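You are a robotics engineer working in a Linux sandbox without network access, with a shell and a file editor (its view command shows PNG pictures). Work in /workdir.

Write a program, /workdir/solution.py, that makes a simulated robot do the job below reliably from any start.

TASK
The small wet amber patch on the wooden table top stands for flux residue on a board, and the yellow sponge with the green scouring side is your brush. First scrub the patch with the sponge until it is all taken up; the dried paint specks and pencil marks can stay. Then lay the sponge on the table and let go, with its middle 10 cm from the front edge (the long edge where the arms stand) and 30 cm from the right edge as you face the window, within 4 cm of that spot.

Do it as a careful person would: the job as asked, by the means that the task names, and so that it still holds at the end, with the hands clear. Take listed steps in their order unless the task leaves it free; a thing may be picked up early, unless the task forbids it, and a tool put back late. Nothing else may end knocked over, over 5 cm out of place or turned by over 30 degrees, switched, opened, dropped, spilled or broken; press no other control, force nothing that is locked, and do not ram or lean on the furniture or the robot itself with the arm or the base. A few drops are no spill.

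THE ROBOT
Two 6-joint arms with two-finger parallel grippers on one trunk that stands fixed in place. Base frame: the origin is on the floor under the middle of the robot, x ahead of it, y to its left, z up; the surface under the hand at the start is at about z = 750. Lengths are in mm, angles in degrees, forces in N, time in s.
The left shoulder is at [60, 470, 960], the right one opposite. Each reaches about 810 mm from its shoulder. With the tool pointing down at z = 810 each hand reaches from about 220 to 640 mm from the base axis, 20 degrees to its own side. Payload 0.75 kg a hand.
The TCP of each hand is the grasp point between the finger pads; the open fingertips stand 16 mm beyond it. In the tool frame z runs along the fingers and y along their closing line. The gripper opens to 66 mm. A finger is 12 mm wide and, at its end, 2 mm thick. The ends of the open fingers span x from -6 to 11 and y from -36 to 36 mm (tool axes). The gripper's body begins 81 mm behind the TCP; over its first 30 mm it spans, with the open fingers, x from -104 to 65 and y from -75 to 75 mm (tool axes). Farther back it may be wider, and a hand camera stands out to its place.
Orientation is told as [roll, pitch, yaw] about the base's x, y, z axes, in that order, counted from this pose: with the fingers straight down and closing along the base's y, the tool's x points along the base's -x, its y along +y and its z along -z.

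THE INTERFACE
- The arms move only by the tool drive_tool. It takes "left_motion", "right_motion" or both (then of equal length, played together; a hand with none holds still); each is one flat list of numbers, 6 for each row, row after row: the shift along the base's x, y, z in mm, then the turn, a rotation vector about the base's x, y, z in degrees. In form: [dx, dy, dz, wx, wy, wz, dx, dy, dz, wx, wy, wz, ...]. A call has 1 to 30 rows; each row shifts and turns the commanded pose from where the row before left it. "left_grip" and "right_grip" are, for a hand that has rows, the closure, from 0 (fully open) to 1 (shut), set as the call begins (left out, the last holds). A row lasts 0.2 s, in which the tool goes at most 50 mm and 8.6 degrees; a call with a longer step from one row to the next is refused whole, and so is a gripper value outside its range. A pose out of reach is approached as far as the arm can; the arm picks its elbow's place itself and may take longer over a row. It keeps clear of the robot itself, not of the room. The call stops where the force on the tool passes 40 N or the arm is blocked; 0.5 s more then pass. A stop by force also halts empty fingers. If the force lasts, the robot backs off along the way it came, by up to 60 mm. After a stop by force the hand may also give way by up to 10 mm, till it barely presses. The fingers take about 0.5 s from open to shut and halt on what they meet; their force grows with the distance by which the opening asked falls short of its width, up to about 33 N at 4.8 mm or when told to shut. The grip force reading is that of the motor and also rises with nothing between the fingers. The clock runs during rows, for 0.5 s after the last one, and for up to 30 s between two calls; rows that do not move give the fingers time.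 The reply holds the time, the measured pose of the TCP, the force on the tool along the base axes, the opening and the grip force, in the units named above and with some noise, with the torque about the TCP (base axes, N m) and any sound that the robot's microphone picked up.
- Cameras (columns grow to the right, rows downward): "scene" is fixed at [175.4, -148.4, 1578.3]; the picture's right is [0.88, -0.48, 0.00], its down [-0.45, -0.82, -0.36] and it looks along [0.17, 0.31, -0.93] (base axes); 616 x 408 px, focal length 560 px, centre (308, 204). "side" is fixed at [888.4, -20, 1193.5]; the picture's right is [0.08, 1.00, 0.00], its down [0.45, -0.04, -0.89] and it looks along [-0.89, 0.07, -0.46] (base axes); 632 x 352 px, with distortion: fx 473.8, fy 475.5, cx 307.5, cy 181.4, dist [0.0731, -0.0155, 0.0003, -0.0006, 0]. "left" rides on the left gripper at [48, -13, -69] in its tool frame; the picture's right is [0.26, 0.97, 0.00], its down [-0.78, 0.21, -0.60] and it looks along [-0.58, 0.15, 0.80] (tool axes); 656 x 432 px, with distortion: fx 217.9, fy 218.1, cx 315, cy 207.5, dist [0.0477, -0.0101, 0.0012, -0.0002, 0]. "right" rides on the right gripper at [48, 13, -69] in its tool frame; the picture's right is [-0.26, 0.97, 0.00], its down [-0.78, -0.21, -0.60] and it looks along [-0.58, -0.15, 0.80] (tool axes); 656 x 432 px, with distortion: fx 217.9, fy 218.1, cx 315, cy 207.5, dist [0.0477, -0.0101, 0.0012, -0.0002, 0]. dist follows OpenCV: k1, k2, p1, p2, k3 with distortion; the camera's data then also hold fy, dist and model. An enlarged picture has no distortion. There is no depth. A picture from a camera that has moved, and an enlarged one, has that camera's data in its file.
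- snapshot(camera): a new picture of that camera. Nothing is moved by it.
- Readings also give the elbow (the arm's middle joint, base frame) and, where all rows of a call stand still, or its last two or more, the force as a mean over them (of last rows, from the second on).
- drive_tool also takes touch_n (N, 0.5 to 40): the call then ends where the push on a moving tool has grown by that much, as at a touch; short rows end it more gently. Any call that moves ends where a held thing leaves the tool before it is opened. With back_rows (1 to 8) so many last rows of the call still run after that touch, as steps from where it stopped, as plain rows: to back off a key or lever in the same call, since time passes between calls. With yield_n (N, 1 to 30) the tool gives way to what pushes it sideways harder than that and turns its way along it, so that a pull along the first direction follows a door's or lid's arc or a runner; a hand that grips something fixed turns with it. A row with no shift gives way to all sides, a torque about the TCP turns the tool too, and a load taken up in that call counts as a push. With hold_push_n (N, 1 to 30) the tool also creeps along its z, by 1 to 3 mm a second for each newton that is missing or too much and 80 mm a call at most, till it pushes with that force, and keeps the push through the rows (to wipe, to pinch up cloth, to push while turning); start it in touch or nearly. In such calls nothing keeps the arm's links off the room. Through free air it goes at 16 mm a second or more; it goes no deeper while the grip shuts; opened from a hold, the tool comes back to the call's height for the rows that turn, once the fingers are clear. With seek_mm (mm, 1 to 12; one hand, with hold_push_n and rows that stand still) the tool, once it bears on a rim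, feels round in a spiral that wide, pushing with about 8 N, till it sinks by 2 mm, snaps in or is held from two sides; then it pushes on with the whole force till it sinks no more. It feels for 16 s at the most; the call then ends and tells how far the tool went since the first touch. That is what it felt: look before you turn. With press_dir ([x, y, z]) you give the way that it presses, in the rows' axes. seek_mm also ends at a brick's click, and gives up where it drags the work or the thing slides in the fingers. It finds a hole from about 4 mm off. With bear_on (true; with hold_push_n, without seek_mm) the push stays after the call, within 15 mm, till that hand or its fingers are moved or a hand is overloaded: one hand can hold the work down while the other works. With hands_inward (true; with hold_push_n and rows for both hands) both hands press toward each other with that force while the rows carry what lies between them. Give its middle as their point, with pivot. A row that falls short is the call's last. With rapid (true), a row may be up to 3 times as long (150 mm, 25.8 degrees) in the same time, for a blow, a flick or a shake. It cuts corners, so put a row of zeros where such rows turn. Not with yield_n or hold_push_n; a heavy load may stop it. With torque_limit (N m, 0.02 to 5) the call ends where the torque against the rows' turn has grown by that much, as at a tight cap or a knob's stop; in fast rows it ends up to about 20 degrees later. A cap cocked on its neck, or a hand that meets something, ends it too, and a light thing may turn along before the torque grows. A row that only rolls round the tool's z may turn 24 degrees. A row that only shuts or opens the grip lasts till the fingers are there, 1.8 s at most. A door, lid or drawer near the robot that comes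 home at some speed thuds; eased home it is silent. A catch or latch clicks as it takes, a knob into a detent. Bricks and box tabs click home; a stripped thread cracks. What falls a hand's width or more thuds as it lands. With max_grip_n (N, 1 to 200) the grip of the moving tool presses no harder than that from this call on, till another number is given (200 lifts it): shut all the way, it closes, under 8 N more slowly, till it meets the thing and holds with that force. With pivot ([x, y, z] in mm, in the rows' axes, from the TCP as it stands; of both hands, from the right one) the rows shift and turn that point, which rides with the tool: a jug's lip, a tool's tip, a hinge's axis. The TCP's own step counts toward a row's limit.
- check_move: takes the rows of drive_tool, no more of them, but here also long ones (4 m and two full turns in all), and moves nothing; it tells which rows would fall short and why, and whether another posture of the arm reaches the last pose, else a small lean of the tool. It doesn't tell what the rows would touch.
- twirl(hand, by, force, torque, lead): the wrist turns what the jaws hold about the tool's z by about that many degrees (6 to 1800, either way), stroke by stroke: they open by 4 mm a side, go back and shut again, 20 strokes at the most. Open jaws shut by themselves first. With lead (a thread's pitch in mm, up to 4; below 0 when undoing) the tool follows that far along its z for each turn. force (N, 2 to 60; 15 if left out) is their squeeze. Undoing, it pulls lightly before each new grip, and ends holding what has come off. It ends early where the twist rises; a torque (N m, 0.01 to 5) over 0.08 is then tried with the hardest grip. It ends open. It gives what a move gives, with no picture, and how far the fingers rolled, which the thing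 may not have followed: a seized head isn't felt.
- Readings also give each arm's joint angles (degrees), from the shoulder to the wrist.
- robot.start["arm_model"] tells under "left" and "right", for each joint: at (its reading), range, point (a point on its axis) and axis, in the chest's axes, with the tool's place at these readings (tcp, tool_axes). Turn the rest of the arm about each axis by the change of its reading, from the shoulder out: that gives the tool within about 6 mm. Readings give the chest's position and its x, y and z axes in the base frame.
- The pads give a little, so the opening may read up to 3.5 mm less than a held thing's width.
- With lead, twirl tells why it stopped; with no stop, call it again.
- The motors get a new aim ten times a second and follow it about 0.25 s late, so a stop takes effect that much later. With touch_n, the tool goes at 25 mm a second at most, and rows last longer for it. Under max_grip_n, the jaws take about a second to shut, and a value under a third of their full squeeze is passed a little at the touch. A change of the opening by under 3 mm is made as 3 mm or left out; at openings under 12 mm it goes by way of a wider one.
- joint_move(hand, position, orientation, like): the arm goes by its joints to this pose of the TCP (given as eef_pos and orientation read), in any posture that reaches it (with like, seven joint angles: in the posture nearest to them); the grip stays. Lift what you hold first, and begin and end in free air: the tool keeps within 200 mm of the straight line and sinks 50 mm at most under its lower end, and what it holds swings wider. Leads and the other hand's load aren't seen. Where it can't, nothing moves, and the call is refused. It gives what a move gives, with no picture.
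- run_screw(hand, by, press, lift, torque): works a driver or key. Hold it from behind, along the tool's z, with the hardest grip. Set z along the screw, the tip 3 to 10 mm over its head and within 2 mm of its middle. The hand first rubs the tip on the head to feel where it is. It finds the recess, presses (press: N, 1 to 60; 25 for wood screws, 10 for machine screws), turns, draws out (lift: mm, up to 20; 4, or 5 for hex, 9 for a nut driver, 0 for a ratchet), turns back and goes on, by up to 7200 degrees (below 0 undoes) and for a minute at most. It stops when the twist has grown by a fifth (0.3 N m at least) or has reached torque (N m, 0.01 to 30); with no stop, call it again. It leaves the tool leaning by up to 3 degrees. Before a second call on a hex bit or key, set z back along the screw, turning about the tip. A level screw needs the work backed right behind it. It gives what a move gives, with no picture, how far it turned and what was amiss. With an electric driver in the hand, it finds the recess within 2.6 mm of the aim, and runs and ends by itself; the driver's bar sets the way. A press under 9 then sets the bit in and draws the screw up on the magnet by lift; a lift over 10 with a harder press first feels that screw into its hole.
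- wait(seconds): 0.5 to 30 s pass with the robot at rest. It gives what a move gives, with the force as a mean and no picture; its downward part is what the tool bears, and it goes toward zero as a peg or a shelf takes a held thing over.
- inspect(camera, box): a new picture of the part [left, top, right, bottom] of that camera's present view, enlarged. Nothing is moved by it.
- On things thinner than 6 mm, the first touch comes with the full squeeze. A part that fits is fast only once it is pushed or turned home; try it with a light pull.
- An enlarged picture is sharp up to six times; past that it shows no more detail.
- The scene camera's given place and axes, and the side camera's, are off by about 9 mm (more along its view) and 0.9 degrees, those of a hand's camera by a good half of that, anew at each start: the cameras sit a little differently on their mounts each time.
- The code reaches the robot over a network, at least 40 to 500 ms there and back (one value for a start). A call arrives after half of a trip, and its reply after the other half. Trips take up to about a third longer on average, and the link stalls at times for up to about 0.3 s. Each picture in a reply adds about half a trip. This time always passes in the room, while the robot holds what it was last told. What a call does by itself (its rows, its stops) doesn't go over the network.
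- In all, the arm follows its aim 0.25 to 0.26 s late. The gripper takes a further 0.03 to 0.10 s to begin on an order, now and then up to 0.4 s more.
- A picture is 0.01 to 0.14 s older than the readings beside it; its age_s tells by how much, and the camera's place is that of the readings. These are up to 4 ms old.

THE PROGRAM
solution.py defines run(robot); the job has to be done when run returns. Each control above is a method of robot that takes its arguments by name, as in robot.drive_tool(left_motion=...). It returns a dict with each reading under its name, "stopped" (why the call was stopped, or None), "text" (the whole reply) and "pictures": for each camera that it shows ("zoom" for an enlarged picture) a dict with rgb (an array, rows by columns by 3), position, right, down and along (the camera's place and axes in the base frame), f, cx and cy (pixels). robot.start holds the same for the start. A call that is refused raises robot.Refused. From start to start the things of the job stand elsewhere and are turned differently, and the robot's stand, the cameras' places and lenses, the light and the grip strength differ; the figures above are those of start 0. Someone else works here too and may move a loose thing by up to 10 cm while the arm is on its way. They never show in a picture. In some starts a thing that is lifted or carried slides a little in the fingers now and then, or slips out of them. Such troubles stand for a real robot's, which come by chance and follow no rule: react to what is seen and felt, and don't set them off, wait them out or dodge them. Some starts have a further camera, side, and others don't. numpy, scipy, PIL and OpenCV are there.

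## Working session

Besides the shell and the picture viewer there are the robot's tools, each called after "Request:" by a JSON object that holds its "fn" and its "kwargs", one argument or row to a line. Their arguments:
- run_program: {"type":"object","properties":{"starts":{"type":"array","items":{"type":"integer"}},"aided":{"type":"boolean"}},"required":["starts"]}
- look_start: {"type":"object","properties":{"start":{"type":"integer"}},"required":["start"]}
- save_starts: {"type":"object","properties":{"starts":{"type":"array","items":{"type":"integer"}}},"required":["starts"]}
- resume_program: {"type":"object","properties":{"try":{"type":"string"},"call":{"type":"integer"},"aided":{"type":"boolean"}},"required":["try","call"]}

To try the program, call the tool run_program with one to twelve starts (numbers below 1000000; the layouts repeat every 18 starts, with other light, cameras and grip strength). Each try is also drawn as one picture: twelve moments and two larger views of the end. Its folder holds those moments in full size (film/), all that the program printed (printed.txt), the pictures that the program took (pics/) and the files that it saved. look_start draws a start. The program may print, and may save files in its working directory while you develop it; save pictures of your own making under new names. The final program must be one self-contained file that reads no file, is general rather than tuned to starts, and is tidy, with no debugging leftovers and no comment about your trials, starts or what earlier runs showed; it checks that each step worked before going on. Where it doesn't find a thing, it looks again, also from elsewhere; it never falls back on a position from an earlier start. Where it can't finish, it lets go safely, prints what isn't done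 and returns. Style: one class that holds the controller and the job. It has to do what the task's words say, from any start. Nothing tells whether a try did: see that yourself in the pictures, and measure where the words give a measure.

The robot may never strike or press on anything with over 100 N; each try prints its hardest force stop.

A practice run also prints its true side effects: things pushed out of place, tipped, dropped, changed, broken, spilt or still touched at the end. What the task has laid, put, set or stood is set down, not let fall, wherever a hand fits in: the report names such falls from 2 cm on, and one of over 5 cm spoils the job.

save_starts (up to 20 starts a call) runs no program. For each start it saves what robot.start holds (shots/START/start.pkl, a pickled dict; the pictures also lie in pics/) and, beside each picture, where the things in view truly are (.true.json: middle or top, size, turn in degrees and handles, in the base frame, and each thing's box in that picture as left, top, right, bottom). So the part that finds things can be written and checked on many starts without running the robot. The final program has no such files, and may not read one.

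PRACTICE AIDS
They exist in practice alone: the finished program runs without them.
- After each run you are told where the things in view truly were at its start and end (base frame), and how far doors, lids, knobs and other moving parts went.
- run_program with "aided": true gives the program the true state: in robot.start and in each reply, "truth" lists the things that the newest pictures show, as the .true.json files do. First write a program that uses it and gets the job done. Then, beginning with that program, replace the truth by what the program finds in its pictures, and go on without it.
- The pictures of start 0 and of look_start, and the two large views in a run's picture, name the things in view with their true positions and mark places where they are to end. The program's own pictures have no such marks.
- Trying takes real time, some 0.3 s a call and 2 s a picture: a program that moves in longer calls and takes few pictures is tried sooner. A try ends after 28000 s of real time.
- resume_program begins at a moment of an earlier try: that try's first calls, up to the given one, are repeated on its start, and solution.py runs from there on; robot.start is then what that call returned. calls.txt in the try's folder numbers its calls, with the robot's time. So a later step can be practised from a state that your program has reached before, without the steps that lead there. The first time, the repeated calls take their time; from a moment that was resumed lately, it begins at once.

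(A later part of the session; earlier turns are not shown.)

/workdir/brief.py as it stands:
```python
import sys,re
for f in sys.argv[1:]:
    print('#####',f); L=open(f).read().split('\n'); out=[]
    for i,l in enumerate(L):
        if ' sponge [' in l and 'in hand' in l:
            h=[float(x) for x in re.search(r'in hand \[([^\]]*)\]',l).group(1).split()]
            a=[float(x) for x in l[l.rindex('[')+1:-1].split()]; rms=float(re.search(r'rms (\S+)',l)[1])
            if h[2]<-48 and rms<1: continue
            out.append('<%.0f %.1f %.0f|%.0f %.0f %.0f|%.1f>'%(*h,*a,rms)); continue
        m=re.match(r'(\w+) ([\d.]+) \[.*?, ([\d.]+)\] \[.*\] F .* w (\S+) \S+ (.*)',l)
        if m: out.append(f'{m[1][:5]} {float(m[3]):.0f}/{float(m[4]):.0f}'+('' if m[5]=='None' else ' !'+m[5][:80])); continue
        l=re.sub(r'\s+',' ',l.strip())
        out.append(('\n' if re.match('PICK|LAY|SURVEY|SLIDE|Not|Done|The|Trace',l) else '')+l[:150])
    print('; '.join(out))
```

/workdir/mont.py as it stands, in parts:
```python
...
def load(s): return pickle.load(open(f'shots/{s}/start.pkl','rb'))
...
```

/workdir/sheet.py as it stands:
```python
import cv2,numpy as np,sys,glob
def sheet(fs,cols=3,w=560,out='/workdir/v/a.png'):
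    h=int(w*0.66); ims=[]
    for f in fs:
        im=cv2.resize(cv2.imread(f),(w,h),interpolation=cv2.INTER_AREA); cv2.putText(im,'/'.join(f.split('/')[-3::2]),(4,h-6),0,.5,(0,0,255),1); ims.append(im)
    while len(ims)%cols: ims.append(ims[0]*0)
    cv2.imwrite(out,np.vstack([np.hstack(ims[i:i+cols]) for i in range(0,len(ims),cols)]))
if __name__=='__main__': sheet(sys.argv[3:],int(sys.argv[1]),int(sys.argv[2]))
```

```bash
cd /workdir && python3 brief.py runs/012_start{0,7,10}/printed.txt
```

```text
##### runs/012_start0/printed.txt
patch [395. 148.] [39. 46.5] 1291.5; fingertips left [ 5.6 0.1 -0. ] 0.16; patch [418. 142.] [37.5 49.5] 1264.5; patch [416. 145.] [36. 48.] 1269.0; 
PICK right [359. -34. 766.]; fingertips right [ 9.1 -0.2 -8.3] 0.23; <5 -2.2 -17|0 -2 -7|0.6>; 
PICK left [378. -15. 765.]; 
PICK right [378. -34. 769.]; <4 -0.9 -15|0 -2 -3|0.4>; gripp 780/44; carri 796/41; 
LAY right [315. -20.] 0 0; carri 800/41; down 779/41; slack 781/41; <5 -0.5 -17|-4 0 -2|0.4>; <8 -2.7 -42|-4 0 -2|0.2>; 
PICK left [318. -15. 765.]; <3 2.0 -14|-1 -1 4|0.4>; gripp 782/44; carri 799/40; carri 800/40; down 779/40; scrub 772/40; scrub 768/38; 
The sponge has ridden up between the fingers; taking it up anew.; carri 799/39; 
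LAY left [315. -20.] 0 0; carri 802/39; down 773/39; slack 776/39; <3 0.9 -8|-1 1 1|0.4>; <1 1.6 -40|-1 1 -0|0.2>; 
PICK left [318. -24. 768.]; <-1 0.7 -10|0 0 2|0.3>; gripp 777/47; carri 793/44; carri 799/44; down 774/44; STOP 767/39 !stopped in row 21 (left hand): the force on the tool passed its limit at 40 N (t; scrub 767/39 !stopped in row 21 (left hand): the force on the tool passed its limit at 40 N (t; 
The sponge has ridden up between the fingers; taking it up anew.; carri 795/39; 
LAY left [315. -20.] 0 0; carri 798/39; down 773/39; slack 776/39; <-2 0.7 -9|0 -0 0|0.3>; <-3 1.0 -44|1 -0 0|0.2>; 
PICK left [315. -20. 768.]; <-0 0.5 -12|13 0 4|0.8>; 
PICK left [310. -18. 768.]; <-2 1.1 -17|-0 0 -4|0.2>; 
PICK left [307. -24. 768.]; <0 1.2 -12|10 -0 0|0.7>; <-6 2.3 -46|0 -1 -1|0.2>; 
PICK left [301. -21. 768.]; <-1 1.0 -12|10 -0 0|0.6>; left 381.4 no sighting; 
PICK left [297. -24. 771.]; left 385.9 no sighting; right 420.5 no sighting; 
PICK left [288. 565. 766.]; left 426.8 no sighting; 
PICK left [283. 568. 766.]; left 433.1 no sighting; 
PICK left [282. 571. 766.]; <359 -102.3 -138|-23 4 -53|1.8>; 
PICK left [285. 565. 766.]; left 445.6 no sighting; 
PICK left [286. 568. 766.]; left 451.8 no sighting; 
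PICK left [283. 569. 766.]; left 458.0 no sighting; 
PICK left [283. 565. 766.]; left 464.2 no sighting; 
PICK left [283. 566. 766.]; left 470.4 no sighting; 
PICK left [281. 568. 766.]; left 476.6 no sighting; 
PICK left [279. 566. 766.]; left 483.0 no sighting; 
PICK left [280. 570. 766.]; left 489.2 no sighting; 
PICK left [286. 566. 766.]; left 495.4 no sighting; 
Not done: scrubbing the patch away (the sponge is nowhere to be seen); laying the sponge on its spot (the sponge could not be taken); 
##### runs/012_start7/printed.txt
patch [316. 142.] [37.5 48. ] 1300.5; fingertips left [ 2.5 -0.1 -1.5] 0.2; patch [315. 140.] [36. 46.5] 1230.75; patch [315. 143.] [34.5 46.5] 1172.25; 
PICK left [226. 13. 766.]; 
SLIDE left [226. 11. 763.]; on top 23.7 [227.1, 10.4, 787.2] [-1.1, 0.7, 0.1] F [3.7, -5.6, 9.7] w 25.9 0.0 None; drawn 788/26; 
PICK left [276. 11. 763.]; 
SLIDE left [217. 17. 763.]; on top 42.3 [217.5, 15.1, 790.2] [0.7, 1.3, -0.1] F [-4.4, 7.1, 7.7] w 25.9 0.0 None; drawn 790/26; 
PICK left [267. 17. 763.]; 
SLIDE left [211. 28. 763.]; on top 61.5 [211.9, 27.3, 789.2] [-0.3, 0.3, 0.0] F [-0.5, 4.8, 11.5] w 25.9 0.1 None; drawn 788/26; 
PICK left [261. 28. 763.]; left 69.6 no sighting; 
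PICK left [263. 52. 766.]; left 77.4 no sighting; 
PICK left [263. 53. 766.]; left 86.2 no sighting; 
PICK left [263. 53. 766.]; left 93.9 no sighting; 
PICK left [263. 52. 766.]; left 102.7 no sighting; 
PICK left [263. 53. 766.]; left 112.7 no sighting; 
PICK left [263. 52. 766.]; left 121.5 no sighting; 
PICK left [263. 53. 766.]; left 130.3 no sighting; 
PICK left [263. 53. 766.]; left 139.1 no sighting; fingertips right [-1.4 0.1 1.7] 0.2; right 149.5 no sighting; 
PICK right [263. 53. 766.]; right 156.7 no sighting; 
PICK right [263. 52. 766.]; right 166.5 no sighting; 
PICK right [263. 52. 766.]; right 175.2 no sighting; 
PICK right [263. 53. 766.]; right 185.4 no sighting; 
PICK right [263. 53. 766.]; right 195.2 no sighting; 
PICK right [263. 53. 766.]; right 204.1 no sighting; 
PICK right [263. 53. 766.]; right 212.7 no sighting; 
PICK right [263. 53. 766.]; right 222.6 no sighting; 
PICK right [263. 53. 766.]; right 232.7 no sighting; 
PICK right [263. 52. 766.]; right 241.3 no sighting; 
PICK right [263. 52. 766.]; right 250.0 no sighting; 
PICK right [263. 53. 766.]; right 258.6 no sighting; 
Not done: scrubbing the patch away (the sponge could not be taken); laying the sponge on its spot (the sponge could not be taken); 
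##### runs/012_start10/printed.txt
patch [423. 36.] [39. 46.5] 1356.75; fingertips left [-0.3 2.6 -4.3] 0.2; patch [422. 38.] [39. 48.] 1338.75; patch [419. 40.] [37.5 49.5] 1323.0; 
PICK right [ 419. -242. 766.]; fingertips right [-5.3 -6.6 4.6] 0.39; <-1 -0.1 -14|0 0 0|0.3>; gripp 778/44; carri 794/41; 
LAY right [315. -20.] 0 0; carri 799/41; down 778/42; slack 780/41; <-1 0.1 -16|1 -0 0|0.3>; <2 -0.3 -44|0 -1 1|0.2>; 
PICK left [315. -22. 765.]; <1 0.5 -12|13 -2 2|3.1>; <1 2.7 -46|-1 0 3|0.2>; 
PICK left [316. -38. 768.]; <-4 1.5 -48|15 1 -1|0.3>; <4 1.1 -14|-1 -0 1|0.3>; gripp 782/44; carri 794/41; carri 797/41; down 782/41; scrub 772/42; scrub 770/38; 
The sponge has ridden up between the fingers; taking it up anew.; carri 801/39; 
LAY left [315. -20.] 0 0; carri 800/39; down 792/39; slack 794/39; <5 0.6 -26|0 3 -3|0.4>; 
PICK left [321. -30. 768.]; <0 -0.1 -15|1 0 0|0.3>; gripp 780/44; carri 797/41; carri 802/40; down 779/40; scrub 771/41; scrub 768/37; 
The sponge has ridden up between the fingers; taking it up anew.; carri 801/38; 
LAY left [315. -20.] 0 0; carri 802/38; down 772/38; slack 774/38; <-0 -0.4 -7|0 -1 -1|0.3>; <2 0.1 -32|0 -1 -2|0.3>; 
PICK left [315. -19. 767.]; <-1 -0.5 -15|1 0 -2|0.3>; gripp 782/44; carri 802/39; carri 805/39; down 780/40; scrub 772/40; scrub 768/38; 
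The sponge has ridden up between the fingers; taking it up anew.; carri 800/38; 
LAY left [315. -20.] 0 0; carri 797/38; down 784/38; slack 785/38; <1 -0.8 -18|1 2 -4|0.3>; <1 0.6 -46|1 1 -4|0.2>; 
PICK left [318. -27. 768.]; <-3 -0.5 -13|1 1 -1|0.3>; gripp 779/45; carri 794/42; carri 798/42; down 777/43; scrub 768/38; scrub 768/36; scrub 768/35; scrub 768/35; 
The sponge has ridden up between the fingers; taking it up anew.; carri 801/35; 
LAY left [315. -20.] 0 70; carri 798/35; down 773/35; slack 774/35; <-3 0.4 -7|-1 -1 -1|0.3>; <-2 -0.1 -34|-2 -1 -2|0.2>; 
PICK left [313. -17. 767.]; <-2 0.8 -14|-0 -0 1|0.3>; gripp 782/44; carri 794/41; carri 803/41; down 778/41; scrub 768/41; 
The sponge has ridden up between the fingers; taking it up anew.; carri 803/41; 
LAY left [315. -20.] 0 0; carri 802/41; down 792/41; slack 793/41; <-1 -0.7 -26|0 2 -2|0.3>; <-1 -9.0 -42|-27 4 -2|0.6>; 
The sponge clings to the fingers; setting it down again.; gripp 794/3; 
The sponge has slipped; taking it up anew.; slipp 794/3; 
PICK left [275. -45. 768.]; <-3 0.6 -12|-1 0 -0|0.3>; gripp 778/46; carri 790/43; carri 800/43; down 776/44; scrub 767/40; scrub 767/34; STOP 782/34 !stopped in row 11 (left hand): the force on the tool passed its limit at 40 N (t; scrub 782/34 !stopped in row 11 (left hand): the force on the tool passed its limit at 40 N (t; 
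The sponge has ridden up between the fingers; taking it up anew.; STOP 813/34 !stopped in row 3 (left hand): the force on the tool passed its limit at 40 N (th; carri 813/34 !stopped in row 3 (left hand): the force on the tool passed its limit at 40 N (th; 
LAY left [315. -20.] 0 70; carri 792/34; down 774/34; slack 776/34; <-5 -0.2 -10|-2 0 0|0.2>; <-5 -1.0 -38|-3 0 -1|0.2>; 
PICK left [309. -20. 767.]; <-1 0.6 -14|-1 -0 1|0.3>; gripp 782/44; carri 794/41; carri 806/41; down 779/41; scrub 768/41; 
The sponge has ridden up between the fingers; taking it up anew.; carri 796/41; 
LAY left [315. -20.] 0 0; carri 803/41; down 787/41; slack 788/41; <0 0.8 -21|0 2 0|0.3>; <1 5.7 -39|16 4 -1|0.4>; 
The sponge clings to the fingers; setting it down again.; gripp 789/38; carri 803/34; down 787/34; scrub 778/35; scrub 778/35; scrub 778/35; scrub 778/35; carri 808/34; carri 808/34; residue noise 0.0031 amber 0 film 0 maxyellow 0.013; 
LAY left [315. -20.] 0 0; carri 805/34; down 789/34; slack 790/34; <8 0.9 -23|0 1 2|0.4>; edge 1 79 405.2 0.5; edge 0 197 77.6 -1.0; 
SURVEY [319.6 -12.6 765.3] [ 77.6 405.2]; 
PICK right [320. -13. 765.]; <-0 -0.5 -13|0 0 -1|0.3>; gripp 778/44; carri 790/42; 
LAY right [ 342. -118.] 0 0; carri 796/42; down 778/43; slack 780/42; <0 -0.5 -15|-1 -0 -0|0.3>; <3 -1.0 -44|-1 -0 -0|0.2>; edge 1 118 296.9 0.5; edge 0 240 97.2 -0.5; 
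SURVEY [ 340.2 -119.1 765.2] [ 97.2 296.9]; 
The sponge lies 97 mm from the front edge and 297 mm from the right edge.; 
Done: the patch is gone and the sponge is on its spot.; 
```

```bash
cd /workdir && grep -E "^(gripped|carried|down|scrubbed|STOP|slack|slipped)" runs/012_start10/printed.txt | cut -c1-330 | head -70; ls runs/012_start7 runs/012_start7/pics | head -60
```

```text
gripped 41.5 [416.3, -228.4, 778.3] [-0.7, -1.0, 57.6] F [-4.3, -3.4, 4.7] w 44.3 5.7 None
carried 44.4 [415.8, -228.5, 794.5] [-0.3, -0.2, 57.6] F [2.3, 2.2, -7.6] w 41.4 5.6 None
carried 49.1 [315.8, -18.1, 799.0] [-0.4, -1.1, 60.3] F [-3.9, -8.0, 2.8] w 41.4 5.7 None
down 53.1 [314.7, -19.8, 778.0] [-0.4, -0.4, 60.6] F [-1.7, -3.5, 7.5] w 41.8 5.8 None
slack 60.3 [314.2, -20.5, 780.3] [-0.3, -0.1, 60.6] F [7.6, 13.4, -4.9] w 41.4 5.6 None
gripped 123.2 [318.8, -41.8, 781.8] [-2.4, 2.4, 64.4] F [-1.6, 2.8, 4.2] w 43.9 5.6 None
carried 126.6 [318.5, -40.5, 794.0] [-1.9, 1.9, 64.4] F [0.5, -0.4, -6.3] w 41.0 5.9 None
carried 130.8 [419.2, 42.8, 796.8] [-2.7, -1.3, 0.0] F [16.6, -18.9, -6.3] w 41.0 5.4 None
down 134.6 [422.3, 36.4, 781.9] [-4.5, -3.3, 0.1] F [-11.4, 14.8, 6.7] w 41.4 5.8 None
scrubbed 140.2 [417.0, 24.0, 771.9] [-5.6, -3.8, -0.1] F [12.3, -20.8, 5.4] w 41.8 7.5 None
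scrubbed 145.8 [403.1, 22.1, 769.6] [-5.7, -4.0, -0.1] F [11.4, -20.3, 5.1] w 38.5 6.7 None
carried 148.3 [405.6, 23.6, 800.7] [-2.8, -2.0, 0.3] F [-11.4, 15.2, 0.2] w 38.9 7.2 None
carried 152.4 [315.1, -20.9, 799.9] [-0.4, -3.1, -62.8] F [11.5, -21.1, -4.9] w 38.9 7.3 None
down 156.5 [317.3, -24.7, 791.8] [-0.2, -5.5, -62.4] F [-1.1, 4.3, 2.7] w 38.9 6.6 None
slack 160.1 [317.2, -24.5, 793.9] [-0.2, -5.1, -62.4] F [-5.6, 12.7, -1.9] w 38.9 6.8 None
gripped 193.1 [324.4, -26.4, 780.1] [-0.7, -2.0, -63.3] F [3.4, -8.3, 4.1] w 43.9 5.9 None
carried 197.2 [325.1, -26.0, 796.7] [-0.5, -1.6, -63.2] F [3.4, -3.6, -8.0] w 41.0 5.4 None
carried 201.4 [419.1, 40.2, 801.5] [-2.1, -1.1, 0.3] F [11.0, -13.1, -0.9] w 40.3 5.6 None
down 206.8 [419.6, 40.7, 779.2] [-2.4, -1.2, -0.4] F [0.1, -0.9, 8.2] w 40.3 6.1 None
scrubbed 212.4 [415.6, 32.5, 771.0] [-3.1, -1.3, -0.7] F [12.5, -21.1, 5.4] w 40.7 7.1 None
scrubbed 218.0 [403.1, 30.6, 767.7] [-3.1, -1.5, -0.7] F [12.0, -21.4, 4.5] w 37.4 6.8 None
carried 222.0 [404.1, 29.0, 800.6] [-2.0, -0.9, -0.1] F [14.7, -18.6, -4.7] w 37.8 7.4 None
carried 224.9 [316.7, -18.7, 801.9] [-2.8, -1.3, -62.2] F [1.3, -0.2, -4.9] w 37.8 7.6 None
down 231.5 [314.7, -19.7, 772.4] [-0.4, -2.0, -62.5] F [-7.0, 13.0, 7.0] w 38.2 8.4 None
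slack 237.7 [314.2, -18.4, 773.7] [0.0, -1.5, -62.5] F [3.1, -5.5, -2.5] w 37.8 8.5 None
gripped 272.7 [319.7, -15.6, 782.1] [-0.4, -2.1, -64.4] F [-1.3, 1.2, 3.4] w 43.6 5.8 None
carried 276.8 [320.2, -16.1, 801.6] [-0.6, -2.1, -64.5] F [7.5, -12.7, -5.4] w 39.2 5.5 None
carried 281.2 [420.1, 40.3, 804.6] [-2.2, -1.2, 0.5] F [2.6, -3.1, 4.3] w 39.2 5.5 None
down 285.2 [418.6, 41.8, 780.0] [-2.3, -1.2, 0.0] F [-4.2, 4.2, 8.9] w 39.6 6.7 None
scrubbed 290.8 [415.4, 33.4, 771.6] [-3.0, -1.3, -0.3] F [13.0, -21.0, 5.9] w 40.0 7.8 None
scrubbed 296.4 [403.1, 31.9, 767.7] [-2.9, -1.3, -0.5] F [11.3, -21.9, 6.0] w 38.2 6.5 None
carried 300.4 [404.3, 30.8, 800.2] [-2.0, -1.1, 0.2] F [-1.3, 1.2, -7.9] w 38.5 6.9 None
carried 304.5 [314.7, -19.8, 797.3] [-0.8, -1.8, -63.0] F [9.0, -16.1, -5.1] w 38.5 7.2 None
down 309.5 [316.3, -24.2, 784.3] [-0.7, -3.4, -62.5] F [-1.4, 3.2, 4.7] w 38.5 7.6 None
slack 315.5 [316.4, -23.6, 785.4] [-0.5, -3.1, -62.3] F [-0.3, 1.7, -3.5] w 38.5 7.3 None
gripped 348.1 [324.7, -26.6, 779.3] [-0.4, -2.7, -66.1] F [-1.7, 3.1, 2.9] w 45.4 6.1 None
carried 352.2 [325.1, -25.9, 794.2] [-0.2, -1.8, -66.1] F [3.0, -4.7, -7.2] w 42.5 5.5 None
carried 356.4 [419.5, 41.2, 797.5] [-2.1, -1.3, 0.7] F [12.1, -15.1, -1.7] w 42.5 5.4 None
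down 361.6 [420.2, 41.3, 776.8] [-2.4, -1.4, 0.1] F [-8.8, 11.0, 8.7] w 42.8 6.7 None
scrubbed 367.7 [416.1, 31.1, 767.9] [-3.6, -2.0, -0.5] F [13.3, -21.5, 6.0] w 38.5 6.2 None
scrubbed 373.3 [402.6, 30.5, 767.9] [-3.4, -1.8, -0.4] F [13.0, -21.5, 5.4] w 36.0 6.0 None
scrubbed 375.9 [443.1, -2.8, 768.2] [-2.2, -1.9, 0.8] F [-15.3, 23.6, 8.3] w 35.3 9.3 None
scrubbed 378.3 [419.9, -22.0, 767.6] [-2.2, -2.0, 0.6] F [-13.4, 25.1, 8.8] w 35.3 8.9 None
carried 380.9 [417.5, -23.5, 801.4] [-2.3, -0.8, -0.3] F [-24.1, 31.3, 4.8] w 34.9 8.4 None
carried 386.5 [312.8, -21.0, 797.5] [-2.4, -0.4, 7.6] F [10.3, -22.4, -5.0] w 34.9 8.1 None
down 393.1 [316.2, -18.8, 773.3] [-2.1, -0.4, 7.4] F [-5.5, 13.0, 6.5] w 35.3 9.0 None
slack 399.1 [315.9, -18.3, 774.4] [-1.8, -0.3, 7.3] F [6.6, -13.9, -4.9] w 35.3 9.0 None
gripped 427.7 [314.4, -23.1, 781.5] [-2.3, -0.6, 5.3] F [-2.0, 3.5, 4.0] w 43.6 5.5 None
carried 430.6 [313.3, -21.9, 794.2] [-1.8, -0.7, 5.4] F [3.7, -7.1, -7.8] w 40.7 5.8 None
carried 435.5 [420.4, 42.6, 803.4] [-2.2, -1.9, -0.3] F [2.7, -3.6, 4.4] w 40.7 5.5 None
down 439.5 [418.1, 43.0, 778.1] [-1.7, -1.5, 0.2] F [-10.8, 14.7, 8.9] w 41.0 7.0 None
scrubbed 445.1 [415.3, 31.6, 767.6] [-2.7, -1.9, -0.2] F [12.9, -21.3, 5.7] w 41.0 5.7 None
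carried 449.1 [417.0, 29.7, 803.2] [-2.3, -1.9, 0.2] F [10.6, -11.8, -6.5] w 41.0 6.9 None
carried 452.0 [316.4, -19.3, 801.9] [-2.5, -1.6, -62.3] F [2.8, -3.7, -7.0] w 41.0 7.1 None
down 456.0 [317.1, -26.3, 791.6] [-0.2, -4.5, -63.1] F [-0.5, 2.4, 4.7] w 41.0 7.0 None
slack 463.2 [316.3, -26.2, 793.0] [-0.3, -4.2, -63.2] F [1.3, -4.6, -6.5] w 41.0 6.3 None
gripped 480.8 [319.2, -24.6, 793.5] [0.1, -4.7, -63.0] F [-1.6, 5.0, 6.5] w 2.9 10.7 None
slipped 480.8 [319.2, -24.6, 793.5] [0.1, -4.7, -63.0] F [-1.6, 5.0, 6.5] w 2.9 10.7 None
gripped 515.2 [271.6, -49.3, 777.9] [0.9, -2.5, -58.5] F [0.6, -1.5, 3.9] w 45.7 5.5 None
carried 518.1 [270.0, -47.8, 789.8] [0.8, -0.6, -58.5] F [-1.1, -0.6, -3.0] w 42.8 5.8 None
carried 522.1 [419.6, 39.6, 799.6] [-0.8, -1.9, 0.2] F [2.7, -5.1, 2.2] w 43.2 5.4 None
down 526.1 [419.7, 40.2, 775.7] [-0.9, -2.0, 0.1] F [-6.0, 6.6, 8.6] w 43.6 6.9 None
scrubbed 531.8 [415.9, 30.5, 767.3] [-1.9, -2.5, -0.3] F [13.3, -20.4, 4.7] w 40.0 6.0 None
scrubbed 537.4 [403.2, 31.8, 767.2] [-1.6, -2.2, -0.1] F [12.4, -19.4, 5.0] w 33.8 10.6 None
STOP 540.8 [440.9, -6.9, 782.3] [-1.6, -2.7, 0.3] F [-15.6, 18.2, 2.4] w 33.5 9.4 stopped in row 11 (left hand): the force on the tool passed its limit at 40 N (the readings are from after the stop); the commanded pose is now the measured one
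scrubbed 540.8 [440.9, -6.9, 782.3] [-1.6, -2.7, 0.3] F [-15.6, 18.2, 2.4] w 33.5 9.4 stopped in row 11 (left hand): the force on the tool passed its limit at 40 N (the readings are from after the stop); the commanded pose is now the measured one
STOP 542.3 [441.5, -8.1, 812.8] [-1.7, -2.6, 0.4] F [6.0, -7.6, 0.8] w 33.5 9.8 stopped in row 3 (left hand): the force on the tool passed its limit at 40 N (the readings are from after the stop); the commanded pose is now the measured one
carried 542.3 [441.5, -8.1, 812.8] [-1.7, -2.6, 0.4] F [6.0, -7.6, 0.8] w 33.5 9.8 stopped in row 3 (left hand): the force on the tool passed its limit at 40 N (the readings are from after the stop); the commanded pose is now the measured one
carried 546.7 [314.7, -17.4, 792.3] [-0.2, -1.3, 7.5] F [0.2, -0.9, -7.4] w 33.5 9.7 None
down 553.1 [314.5, -21.3, 774.2] [-1.0, -1.4, 7.4] F [-8.4, 16.4, 5.6] w 33.5 9.6 None
runs/012_start7:
calls.txt
film
film.png
pics
printed.txt
solution.py

runs/012_start7/pics:
000_left.json
000_left.png
000_right.json
000_right.png
000_scene.json
000_scene.png
000_side.json
000_side.png
003_scene.json
003_scene.png
005_left.json
005_left.png
007_left.json
007_left.png
010_scene.json
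010_scene.png
012_left.json
012_left.png
022_left.json
022_left.png
024_left.json
024_left.png
030_left.json
030_left.png
041_left.json
041_left.png
043_left.json
043_left.png
049_left.json
049_left.png
060_left.json
060_left.png
063_left.json
063_left.png
069_left.json
069_left.png
071_left.json
071_left.png
073_scene.json
073_scene.png
074_side.json
074_side.png
076_left.json
076_left.png
080_left.json
080_left.png
082_scene.json
082_scene.png
083_side.json
083_side.png
085_left.json
```

```bash
cd /workdir && P=runs/012_start7/pics; python3 sheet.py 3 600 $P/012_left.png $P/022_left.png $P/024_left.png $P/030_left.png $P/041_left.png $P/043_left.png $P/049_left.png $P/060_left.png $P/063_left.png $P/069_left.png $P/073_scene.png $P/074_side.png; grep -E "sponge|drawn|on top" runs/012_start7/printed.txt | head -20 | cut -c1-220
```

```text
   left 14.8 sponge [225.5  10.9 763.1] [ 0.7  1.  81.8] rms 0.19 in hand [  -5.3   -7.3 -138.2] [ 1.9  1.5 81.9]
on top 23.7 [227.1, 10.4, 787.2] [-1.1, 0.7, 0.1] F [3.7, -5.6, 9.7] w 25.9 0.0 None
drawn 26.4 [286.4, 11.8, 787.5] [-1.0, 0.7, 0.4] F [-5.6, 12.6, 7.3] w 25.9 0.1 None
   left 32.0 sponge [216.7  17.3 763.4] [ -1.4   1.  -90. ] rms 0.19 in hand [ -59.     9.4 -135.6] [ -0.6   1.9 -90. ]
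on top 42.3 [217.5, 15.1, 790.2] [0.7, 1.3, -0.1] F [-4.4, 7.1, 7.7] w 25.9 0.0 None
drawn 45.0 [278.3, 18.0, 789.6] [0.8, 1.4, 0.1] F [-7.3, 12.6, 7.0] w 25.9 0.0 None
   left 51.0 sponge [211.2  27.9 763.2] [ 0.4 -0.1 86.1] rms 0.2 in hand [ -56.1    8.3 -137.6] [-0.9  0.7 85.8]
on top 61.5 [211.9, 27.3, 789.2] [-0.3, 0.3, 0.0] F [-0.5, 4.8, 11.5] w 25.9 0.1 None
drawn 64.1 [270.1, 27.8, 788.3] [0.2, 0.2, 0.3] F [-5.4, 11.3, 6.4] w 25.9 0.1 None
Not done: scrubbing the patch away (the sponge could not be taken); laying the sponge on its spot (the sponge could not be taken)
```

View /workdir/v/a.png

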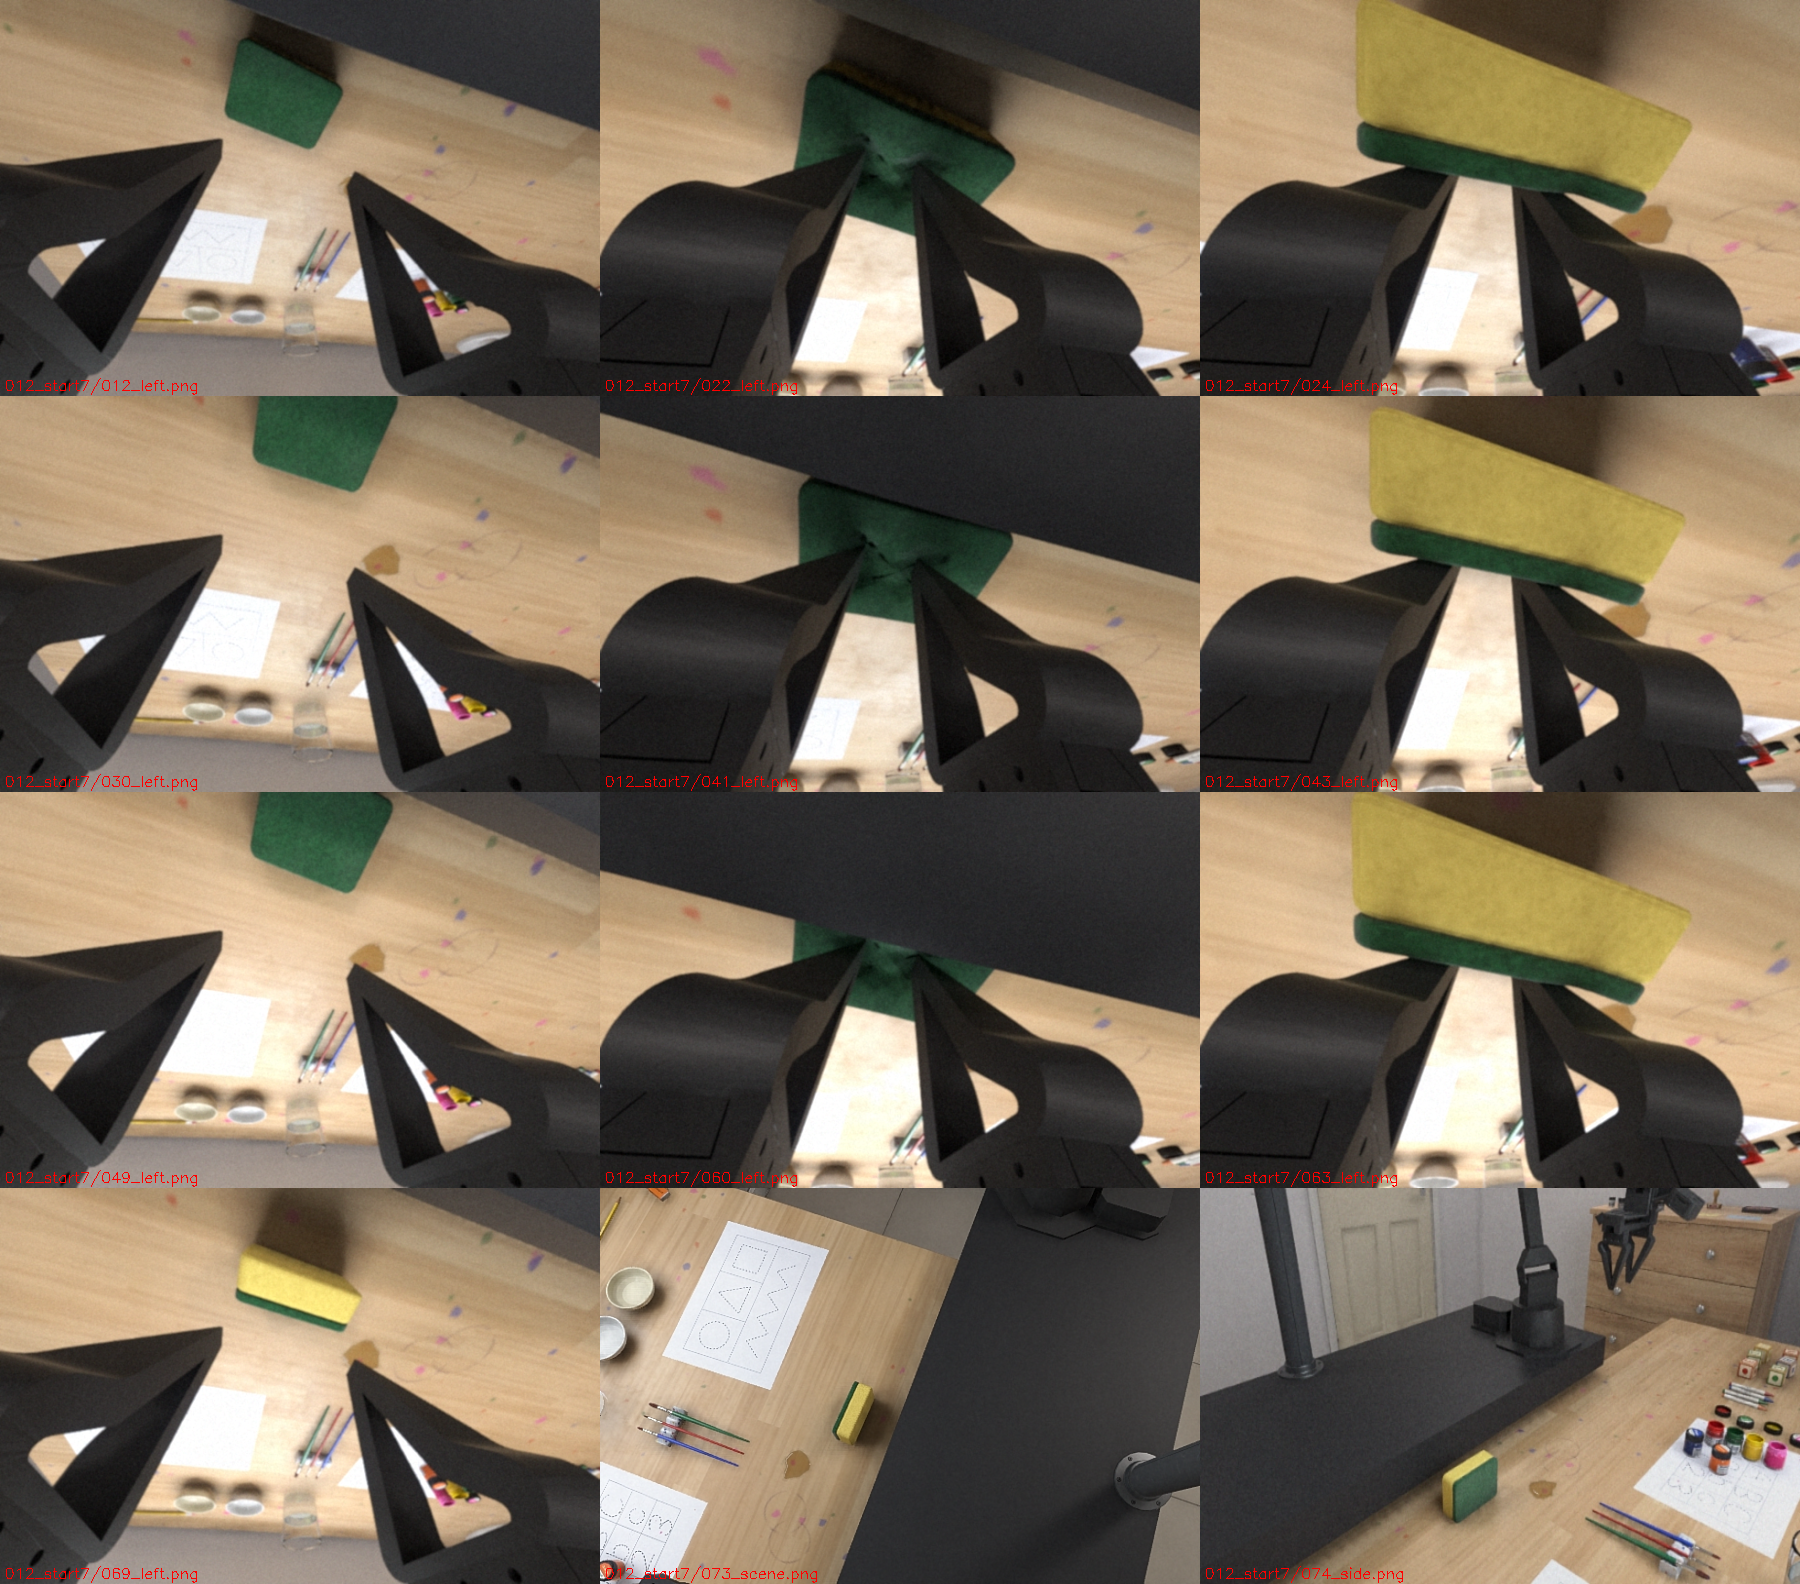

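```bash
cd /workdir && ls runs; cut -c1-200 runs/007_start7/printed.txt | head -30; grep -n -A22 "def slide\|def draw\|def drag" runs/007_start7/solution.py | head -60
```

```text
002_start7
003_start2
004_start2
005_start8
006_start8
007_start10
007_start16
007_start7
008_start10
009_start10
009_start2
012_start0
012_start10
012_start7
  fingertips left [ 2.5  0.  -1.9] 0.19
   left 8.1 sponge [223.6  10.6 771. ] [-1.1  1.6 81.8] rms 0.28 in hand [  -2.2   -6.1 -127.4] [-0.   1.9 81.9]
on top 14.0 [224.7, 10.8, 797.5] [-0.2, -0.1, -0.1] F [-1.0, 1.5, 4.9] w 25.9 0.1 None
drawn 16.7 [283.4, 11.2, 796.6] [0.0, 0.1, 0.3] F [-8.5, 15.9, 3.4] w 25.9 0.0 None
   left 22.1 sponge [281.1  11.4 772. ] [-2.5  3.2 83.4] rms 0.28 in hand [  -2.3    1.7 -126. ] [-2.6  3.3 83.3]
   left 27.5 sponge [283.6  15.6 771.6] [  1.6   1.6 -96.1] rms 0.29 in hand [ -4.8   1.4 -81.4] [1.7 2.  0.8]
   left 29.2 sponge [283.3  16.3 770. ] [  1.3   1.  -96.2] rms 0.31 in hand [  0.3  -2.5 -45.9] [-0.3 -0.5  0. ]
   left 32.8 sponge [283.1  16.4 769.8] [  1.5   0.9 -96.1] rms 0.3 in hand [  1.1  -1.1 -43.2] [ 0.5 -0.3  0.1]
   left 35.5 sponge [282.6  17.  769. ] [  2.2   0.4 -96.3] rms 0.34 in hand [  0.1  -2.2 -26.9] [ 0.6 -0.3 -0.5]
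   left 37.0 sponge [278.5  17.  773.2] [ 16.7  -0.4 -95.9] rms 0.83 in hand [ 0.1 -1.7 -6.2] [15.1 -1.  -0. ]
gripped 44.9 [277.1, 17.0, 776.1] [1.3, 0.8, -96.2] F [-2.6, 2.0, 6.4] w 32.6 9.9 None
carried 53.8 [332.2, 55.6, 803.8] [1.6, -1.1, 0.8] F [9.4, -15.1, -3.8] w 17.9 9.9 None
carried 55.9 [317.3, 146.8, 808.8] [0.8, -1.1, 0.1] F [7.5, -11.9, -6.4] w 17.9 10.0 None
down 62.1 [319.1, 147.3, 783.1] [1.2, -1.7, 0.1] F [-5.3, 10.9, 10.9] w 17.0 9.7 None
scrubbed 67.7 [314.8, 143.9, 780.9] [1.3, -1.4, 0.1] F [6.9, -7.7, 7.5] w 17.0 11.1 None
scrubbed 73.2 [302.7, 144.1, 781.1] [1.4, -1.5, 0.0] F [6.5, -7.8, 7.5] w 16.8 11.3 None
scrubbed 78.8 [330.5, 143.7, 781.3] [1.4, -1.2, 0.0] F [5.2, -7.4, 7.3] w 16.6 11.1 None
carried 87.3 [296.7, 297.0, 804.9] [1.4, -1.2, -0.1] F [3.3, -1.4, 5.9] w 16.6 11.0 None
carried 93.2 [239.9, -20.4, 805.7] [0.8, -1.5, -0.1] F [-6.8, 17.8, 1.6] w 16.6 10.8 None
down 98.5 [239.9, -19.1, 782.9] [0.4, -1.7, 0.2] F [-1.7, 6.4, 8.0] w 16.3 9.8 None
slack 100.9 [240.0, -18.6, 786.3] [1.1, -1.6, -0.1] F [-5.2, 14.5, 5.2] w 16.3 10.4 None
   left 102.8 sponge [235.1 -34.6 790.4] [76.4  9.6 -2.7] rms 1.72 in hand [ -4.2 -14.5   3.9] [75.5 11.2 -2.8]
   left 104.2 sponge [241.6 -28.5 783. ] [80.8  2.  -2.1] rms 1.78 in hand [  3.4 -10.1  -4.4] [79.3  3.3 -2. ]
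   left 105.5 sponge [243.1 -50.8 784.5] [  8.9 -12.7  -3. ] rms 0.8 in hand [  5.7 -34.4  -7.1] [  6.9 -11.6  -2.5]
   left 108.2 sponge [236.2 -30.9 786.8] [46.8  2.3  0.9] rms 1.05 in hand [ -1.5 -15.5 -17.4] [43.9  3.3  0.9]
   left 109.5 sponge [237.8  -9.7 768.5] [-0.4  2.1  4.6] rms 0.27 in hand [  0.1   7.9 -46.2] [-3.3  3.2  4.7]
   left 110.8 sponge [237.4 -10.1 769. ] [-0.3  2.3  4.6] rms 0.27 in hand [ -0.6   7.  -55.8] [-3.   3.6  4.7]
SURVEY [240. -20.]
  fingertips right [-1.  -0.1  1.7] 0.48
   right 118.9 sponge [245.4  -1.8 769. ] [-1.1  0.   8.2] rms 0.33 in hand [  5.4  23.2 -86.4] [-0.6  0.5  8.1]
308:    def draw_out(self, hand, place):
309-        """Slide a sponge that lies too near the robot's body away from it, by its top."""
310-        attitude = self.level(hand, place)
311-        self.drive(hand, np.zeros((3, 6)), grip=0.6)
312-        self.move(hand, place + [0, 0, 50], attitude, within=3.0)
313-        self.move(hand, place + [0, 0, 25], attitude, within=3.0, tries=2, pace=8.0)
314-        st(self,hand,'on top'); self.look(hand) #DEV
315-        self.shift(hand, [60.0, 0.0, 0.0], pace=8.0)
316-        st(self,hand,'drawn'); self.look(hand) #DEV
317-        self.sponge = np.r_[self.pose(hand)[0][:2], place[2]]
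318-        self.rise(hand, HOVER_Z - 30)
319-        self.drive(hand, np.zeros((3, 6)), grip=0.0)
320-
321-    def straddle(self, hand, place, attitude):
322-        """Lower the open fingers past the sponge's long sides, steering by the hand's camera."""
323-        for above, within in ((80.0, 3.0), (44.0, 1.2), (26.0, 2.5), (GRIP_ABOVE, 3.0)):
324-            for _ in range(5):
325-                if not self.move(hand, place + [0, 0, above], attitude, within, 6 if above > 40 else 3, 15.0):
326-                    return False
327-                seen = self.measure_sponge(hand)
328-                if seen is None:
329-                    return False
330-                if above < 40 and np.linalg.norm(seen[0] - place) > 7.0:
```

```bash
cd /workdir && ls shots | head -80 | tr '\n' ' '; python3 - <<'E'
import json,glob,numpy as np
for s in list(range(108,144)):
    fs=glob.glob(f'shots/{s}/**/*.true.json',recursive=True)
    got=None
    for f in fs:
        d=json.load(open(f))
        L=d if isinstance(d,list) else d.get('things',d)
        for t in L:
            if t['name']=='sponge': got=t
    print(s,s%18,{k:v for k,v in got.items() if k not in('box','name','corners')} if got else None)
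E
```

```text
0 1 10 108 109 11 110 111 112 113 114 115 116 117 118 119 12 120 121 122 123 124 125 126 127 128 129 13 130 131 132 133 134 135 136 137 138 139 14 140 141 142 143 15 16 17 2 3 4 5 6 7 8 9 108 0 None
109 1 {'centre': [365.0, -96.0, 766.0], 'top_z': 782.0}
110 2 {'centre': [349.0, -73.0, 766.0], 'top_z': 782.0}
111 3 {'centre': [426.0, -70.0, 766.0], 'top_z': 782.0}
112 4 {'centre': [409.0, -106.0, 766.0], 'top_z': 782.0}
113 5 {'centre': [353.0, -151.0, 766.0], 'top_z': 782.0}
114 6 {'centre': [265.0, -157.0, 766.0], 'top_z': 782.0}
115 7 {'centre': [230.0, 21.0, 766.0], 'top_z': 782.0}
116 8 {'centre': [284.0, -4.0, 766.0], 'top_z': 782.0}
117 9 {'centre': [371.0, -16.0, 766.0], 'top_z': 782.0}
118 10 {'centre': [410.0, -230.0, 766.0], 'top_z': 782.0}
119 11 {'centre': [330.0, -100.0, 766.0], 'top_z': 782.0}
120 12 {'centre': [385.0, -200.0, 766.0], 'top_z': 782.0}
121 13 {'centre': [399.0, -119.0, 766.0], 'top_z': 782.0}
122 14 {'centre': [404.0, -118.0, 766.0], 'top_z': 782.0}
123 15 {'centre': [318.0, -38.0, 766.0], 'top_z': 782.0}
124 16 {'centre': [336.0, -112.0, 766.0], 'top_z': 782.0}
125 17 {'centre': [351.0, -185.0, 766.0], 'top_z': 782.0}
126 0 {'centre': [383.0, -31.0, 766.0], 'top_z': 782.0}
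127 1 {'centre': [365.0, -96.0, 766.0], 'top_z': 782.0}
128 2 {'centre': [349.0, -73.0, 766.0], 'top_z': 782.0}
129 3 {'centre': [426.0, -70.0, 766.0], 'top_z': 782.0}
130 4 {'centre': [409.0, -106.0, 766.0], 'top_z': 782.0}
131 5 {'centre': [353.0, -151.0, 766.0], 'top_z': 782.0}
132 6 {'centre': [265.0, -157.0, 766.0], 'top_z': 782.0}
133 7 {'centre': [230.0, 21.0, 766.0], 'top_z': 782.0}
134 8 {'centre': [284.0, -4.0, 766.0], 'top_z': 782.0}
135 9 {'centre': [371.0, -16.0, 766.0], 'top_z': 782.0}
136 10 {'centre': [410.0, -230.0, 766.0], 'top_z': 782.0}
137 11 {'centre': [330.0, -100.0, 766.0], 'top_z': 782.0}
138 12 {'centre': [385.0, -200.0, 766.0], 'top_z': 782.0}
139 13 {'centre': [399.0, -119.0, 766.0], 'top_z': 782.0}
140 14 {'centre': [404.0, -118.0, 766.0], 'top_z': 782.0}
141 15 {'centre': [318.0, -38.0, 766.0], 'top_z': 782.0}
142 16 {'centre': [336.0, -112.0, 766.0], 'top_z': 782.0}
143 17 {'centre': [351.0, -185.0, 766.0], 'top_z': 782.0}
```

```bash
cd /workdir && ls runs/012_start10/pics/*.png | xargs -n1 basename | tr '\n' ' '; echo; sed -n 1,3p runs/012_start10/calls.txt | cut -c1-200; grep -n "hold_push\|max_grip" runs/012_start0/calls.txt | cut -c1-140 | head -20; for r in 007_start10 007_start16 008_start10 009_start10 009_start2; do echo $r; grep -E "^(gripped|down|scrubbed)" runs/$r/printed.txt | awk '{printf "%s %s/%s; ", substr($1,1,4), $5, $(NF-2)}'; echo; done
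```

```text
000_left.png 000_right.png 000_scene.png 000_side.png 003_scene.png 005_left.png 007_left.png 011_scene.png 014_right.png 019_right.png 021_right.png 031_right.png 053_right.png 055_right.png 060_left.png 064_left.png 067_left.png 078_left.png 082_left.png 086_left.png 089_left.png 091_left.png 101_left.png 128_left.png 132_left.png 136_left.png 140_left.png 142_left.png 150_left.png 182_left.png 184_left.png 188_left.png 191_left.png 194_left.png 205_left.png 235_left.png 237_left.png 242_left.png 245_left.png 247_left.png 256_left.png 297_left.png 299_left.png 302_left.png 305_left.png 307_left.png 314_left.png 341_left.png 343_left.png 352_left.png 356_left.png 359_left.png 362_left.png 370_left.png 406_left.png 408_left.png 411_left.png 415_left.png 417_left.png 426_left.png 451_left.png 453_left.png 474_scene.png 475_zoom.png 486_left.png 489_left.png 493_right.png 495_right.png 499_right.png 502_right.png 507_right.png 510_right.png 512_right.png 520_right.png 539_right.png 541_right.png 544_right.png 547_right.png 549_right.png 552_right.png 
1 2.8 s drive_tool
2 4.6 s drive_tool
3 4.7 s snapshot
007_start10
grip 776.2]/33.5; down 779.3]/29.5; grip 777.6]/32.4; down 781.4]/28.8; 
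007_start16
grip 777.8]/32.8; down 780.6]/29.2; grip 776.0]/32.3; down 774.1]/30.4; scru 770.5]/30.4; scru 769.6]/31.3; scru 767.4]/the; down 772.9]/29.2; 
008_start10
grip 785.5]/26.6; grip 788.7]/25.2; grip 785.1]/26.6; down 826.6]/65.9; grip 784.8]/27.0; down 840.9]/65.9; 
009_start10
grip 777.9]/32.4; down 780.1]/29.2; grip 782.1]/31.3; down 784.3]/28.1; grip 778.7]/31.7; down 780.2]/29.2; grip 778.9]/31.0; down 781.1]/28.4; grip 778.5]/33.1; down 780.2]/30.2; 
009_start2
grip 771.8]/51.2; down 769.5]/51.2; grip 780.7]/51.0; down 779.4]/49.6; grip 776.1]/48.3; down 777.2]/48.3; 
```

```bash
cd /workdir && P=runs/012_start10/pics; python3 sheet.py 3 600 $P/007_left.png $P/101_left.png $P/128_left.png $P/132_left.png $P/136_left.png $P/182_left.png $P/188_left.png $P/242_left.png $P/341_left.png $P/343_left.png $P/451_left.png $P/475_zoom.png; grep -n "hold_push\|max_grip" runs/012_start0/calls.txt | head -3; sed -n 95,135p runs/012_start0/calls.txt | tr '\n' ';'; grep -E "^(gripped|down|scrubbed)" runs/012_start0/printed.txt | cut -c1-120
```

```text
95 144.7 s drive_tool;96 147.9 s drive_tool;97 149.2 s drive_tool;98 150.6 s drive_tool;99 151.9 s drive_tool;100 153.1 s drive_tool;101 155.8 s drive_tool;102 161.4 s drive_tool;103 167.6 s drive_tool;104 169.0 s drive_tool;105 170.4 s drive_tool;106 170.6 s check_move;107 173.4 s drive_tool;108 174.7 s drive_tool;109 176.1 s drive_tool;110 178.8 s drive_tool;111 180.0 s drive_tool;112 181.2 s drive_tool;113 182.5 s drive_tool;114 183.7 s drive_tool;115 185.0 s drive_tool;116 187.0 s drive_tool;117 187.2 s snapshot;118 189.3 s drive_tool;119 190.8 s drive_tool;120 190.9 s snapshot;121 192.6 s drive_tool;122 195.5 s drive_tool;123 195.6 s snapshot;124 195.8 s check_move;125 198.9 s drive_tool;126 200.1 s drive_tool;127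 200.3 s snapshot;128 202.0 s drive_tool;129 203.2 s drive_tool;130 203.4 s snapshot;131 205.3 s drive_tool;132 206.6 s drive_tool;133 207.8 s drive_tool;134 209.0 s drive_tool;135 210.7 s drive_tool;gripped 81.6 [380.6, -9.2, 780.2] [2.3, 2.8, -53.5] F [-9.3, -13.0, 4.3] w 43.9 6.0 None
down 97.9 [313.7, -19.8, 779.0] [1.9, -2.7, 60.1] F [-8.4, -14.8, 6.5] w 41.2 6.4 None
gripped 140.7 [320.6, -36.1, 781.5] [-1.6, 2.2, 63.0] F [-8.5, 14.7, 4.1] w 43.9 6.1 None
down 155.8 [414.2, 146.7, 779.3] [-2.2, -1.2, 0.2] F [-8.9, 7.6, 9.0] w 40.2 6.8 None
scrubbed 161.4 [416.3, 135.8, 771.7] [-2.9, -1.5, -0.1] F [13.7, -17.3, 4.6] w 40.4 7.2 None
scrubbed 167.6 [399.9, 134.2, 767.5] [-3.0, -1.9, 0.0] F [12.4, -19.8, 4.1] w 38.4 5.1 None
down 178.8 [315.5, -21.2, 773.1] [-0.6, -2.8, -62.5] F [-4.7, 9.6, 7.2] w 39.0 7.9 None
gripped 224.4 [322.6, -23.8, 776.8] [-1.7, -2.0, -62.9] F [-3.5, 6.3, 4.1] w 46.9 5.8 None
down 239.0 [415.3, 147.6, 774.1] [-2.7, -0.2, -0.2] F [-2.6, 1.2, 10.4] w 44.5 6.7 None
scrubbed 243.6 [416.9, 162.9, 767.1] [-2.2, 0.2, 1.0] F [13.8, -14.6, 0.2] w 39.0 7.5 stopped in row 21 (left hand): the
down 256.4 [315.5, -20.0, 773.2] [-1.6, -1.6, -62.6] F [-0.2, 1.0, 6.9] w 39.1 8.2 None
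```

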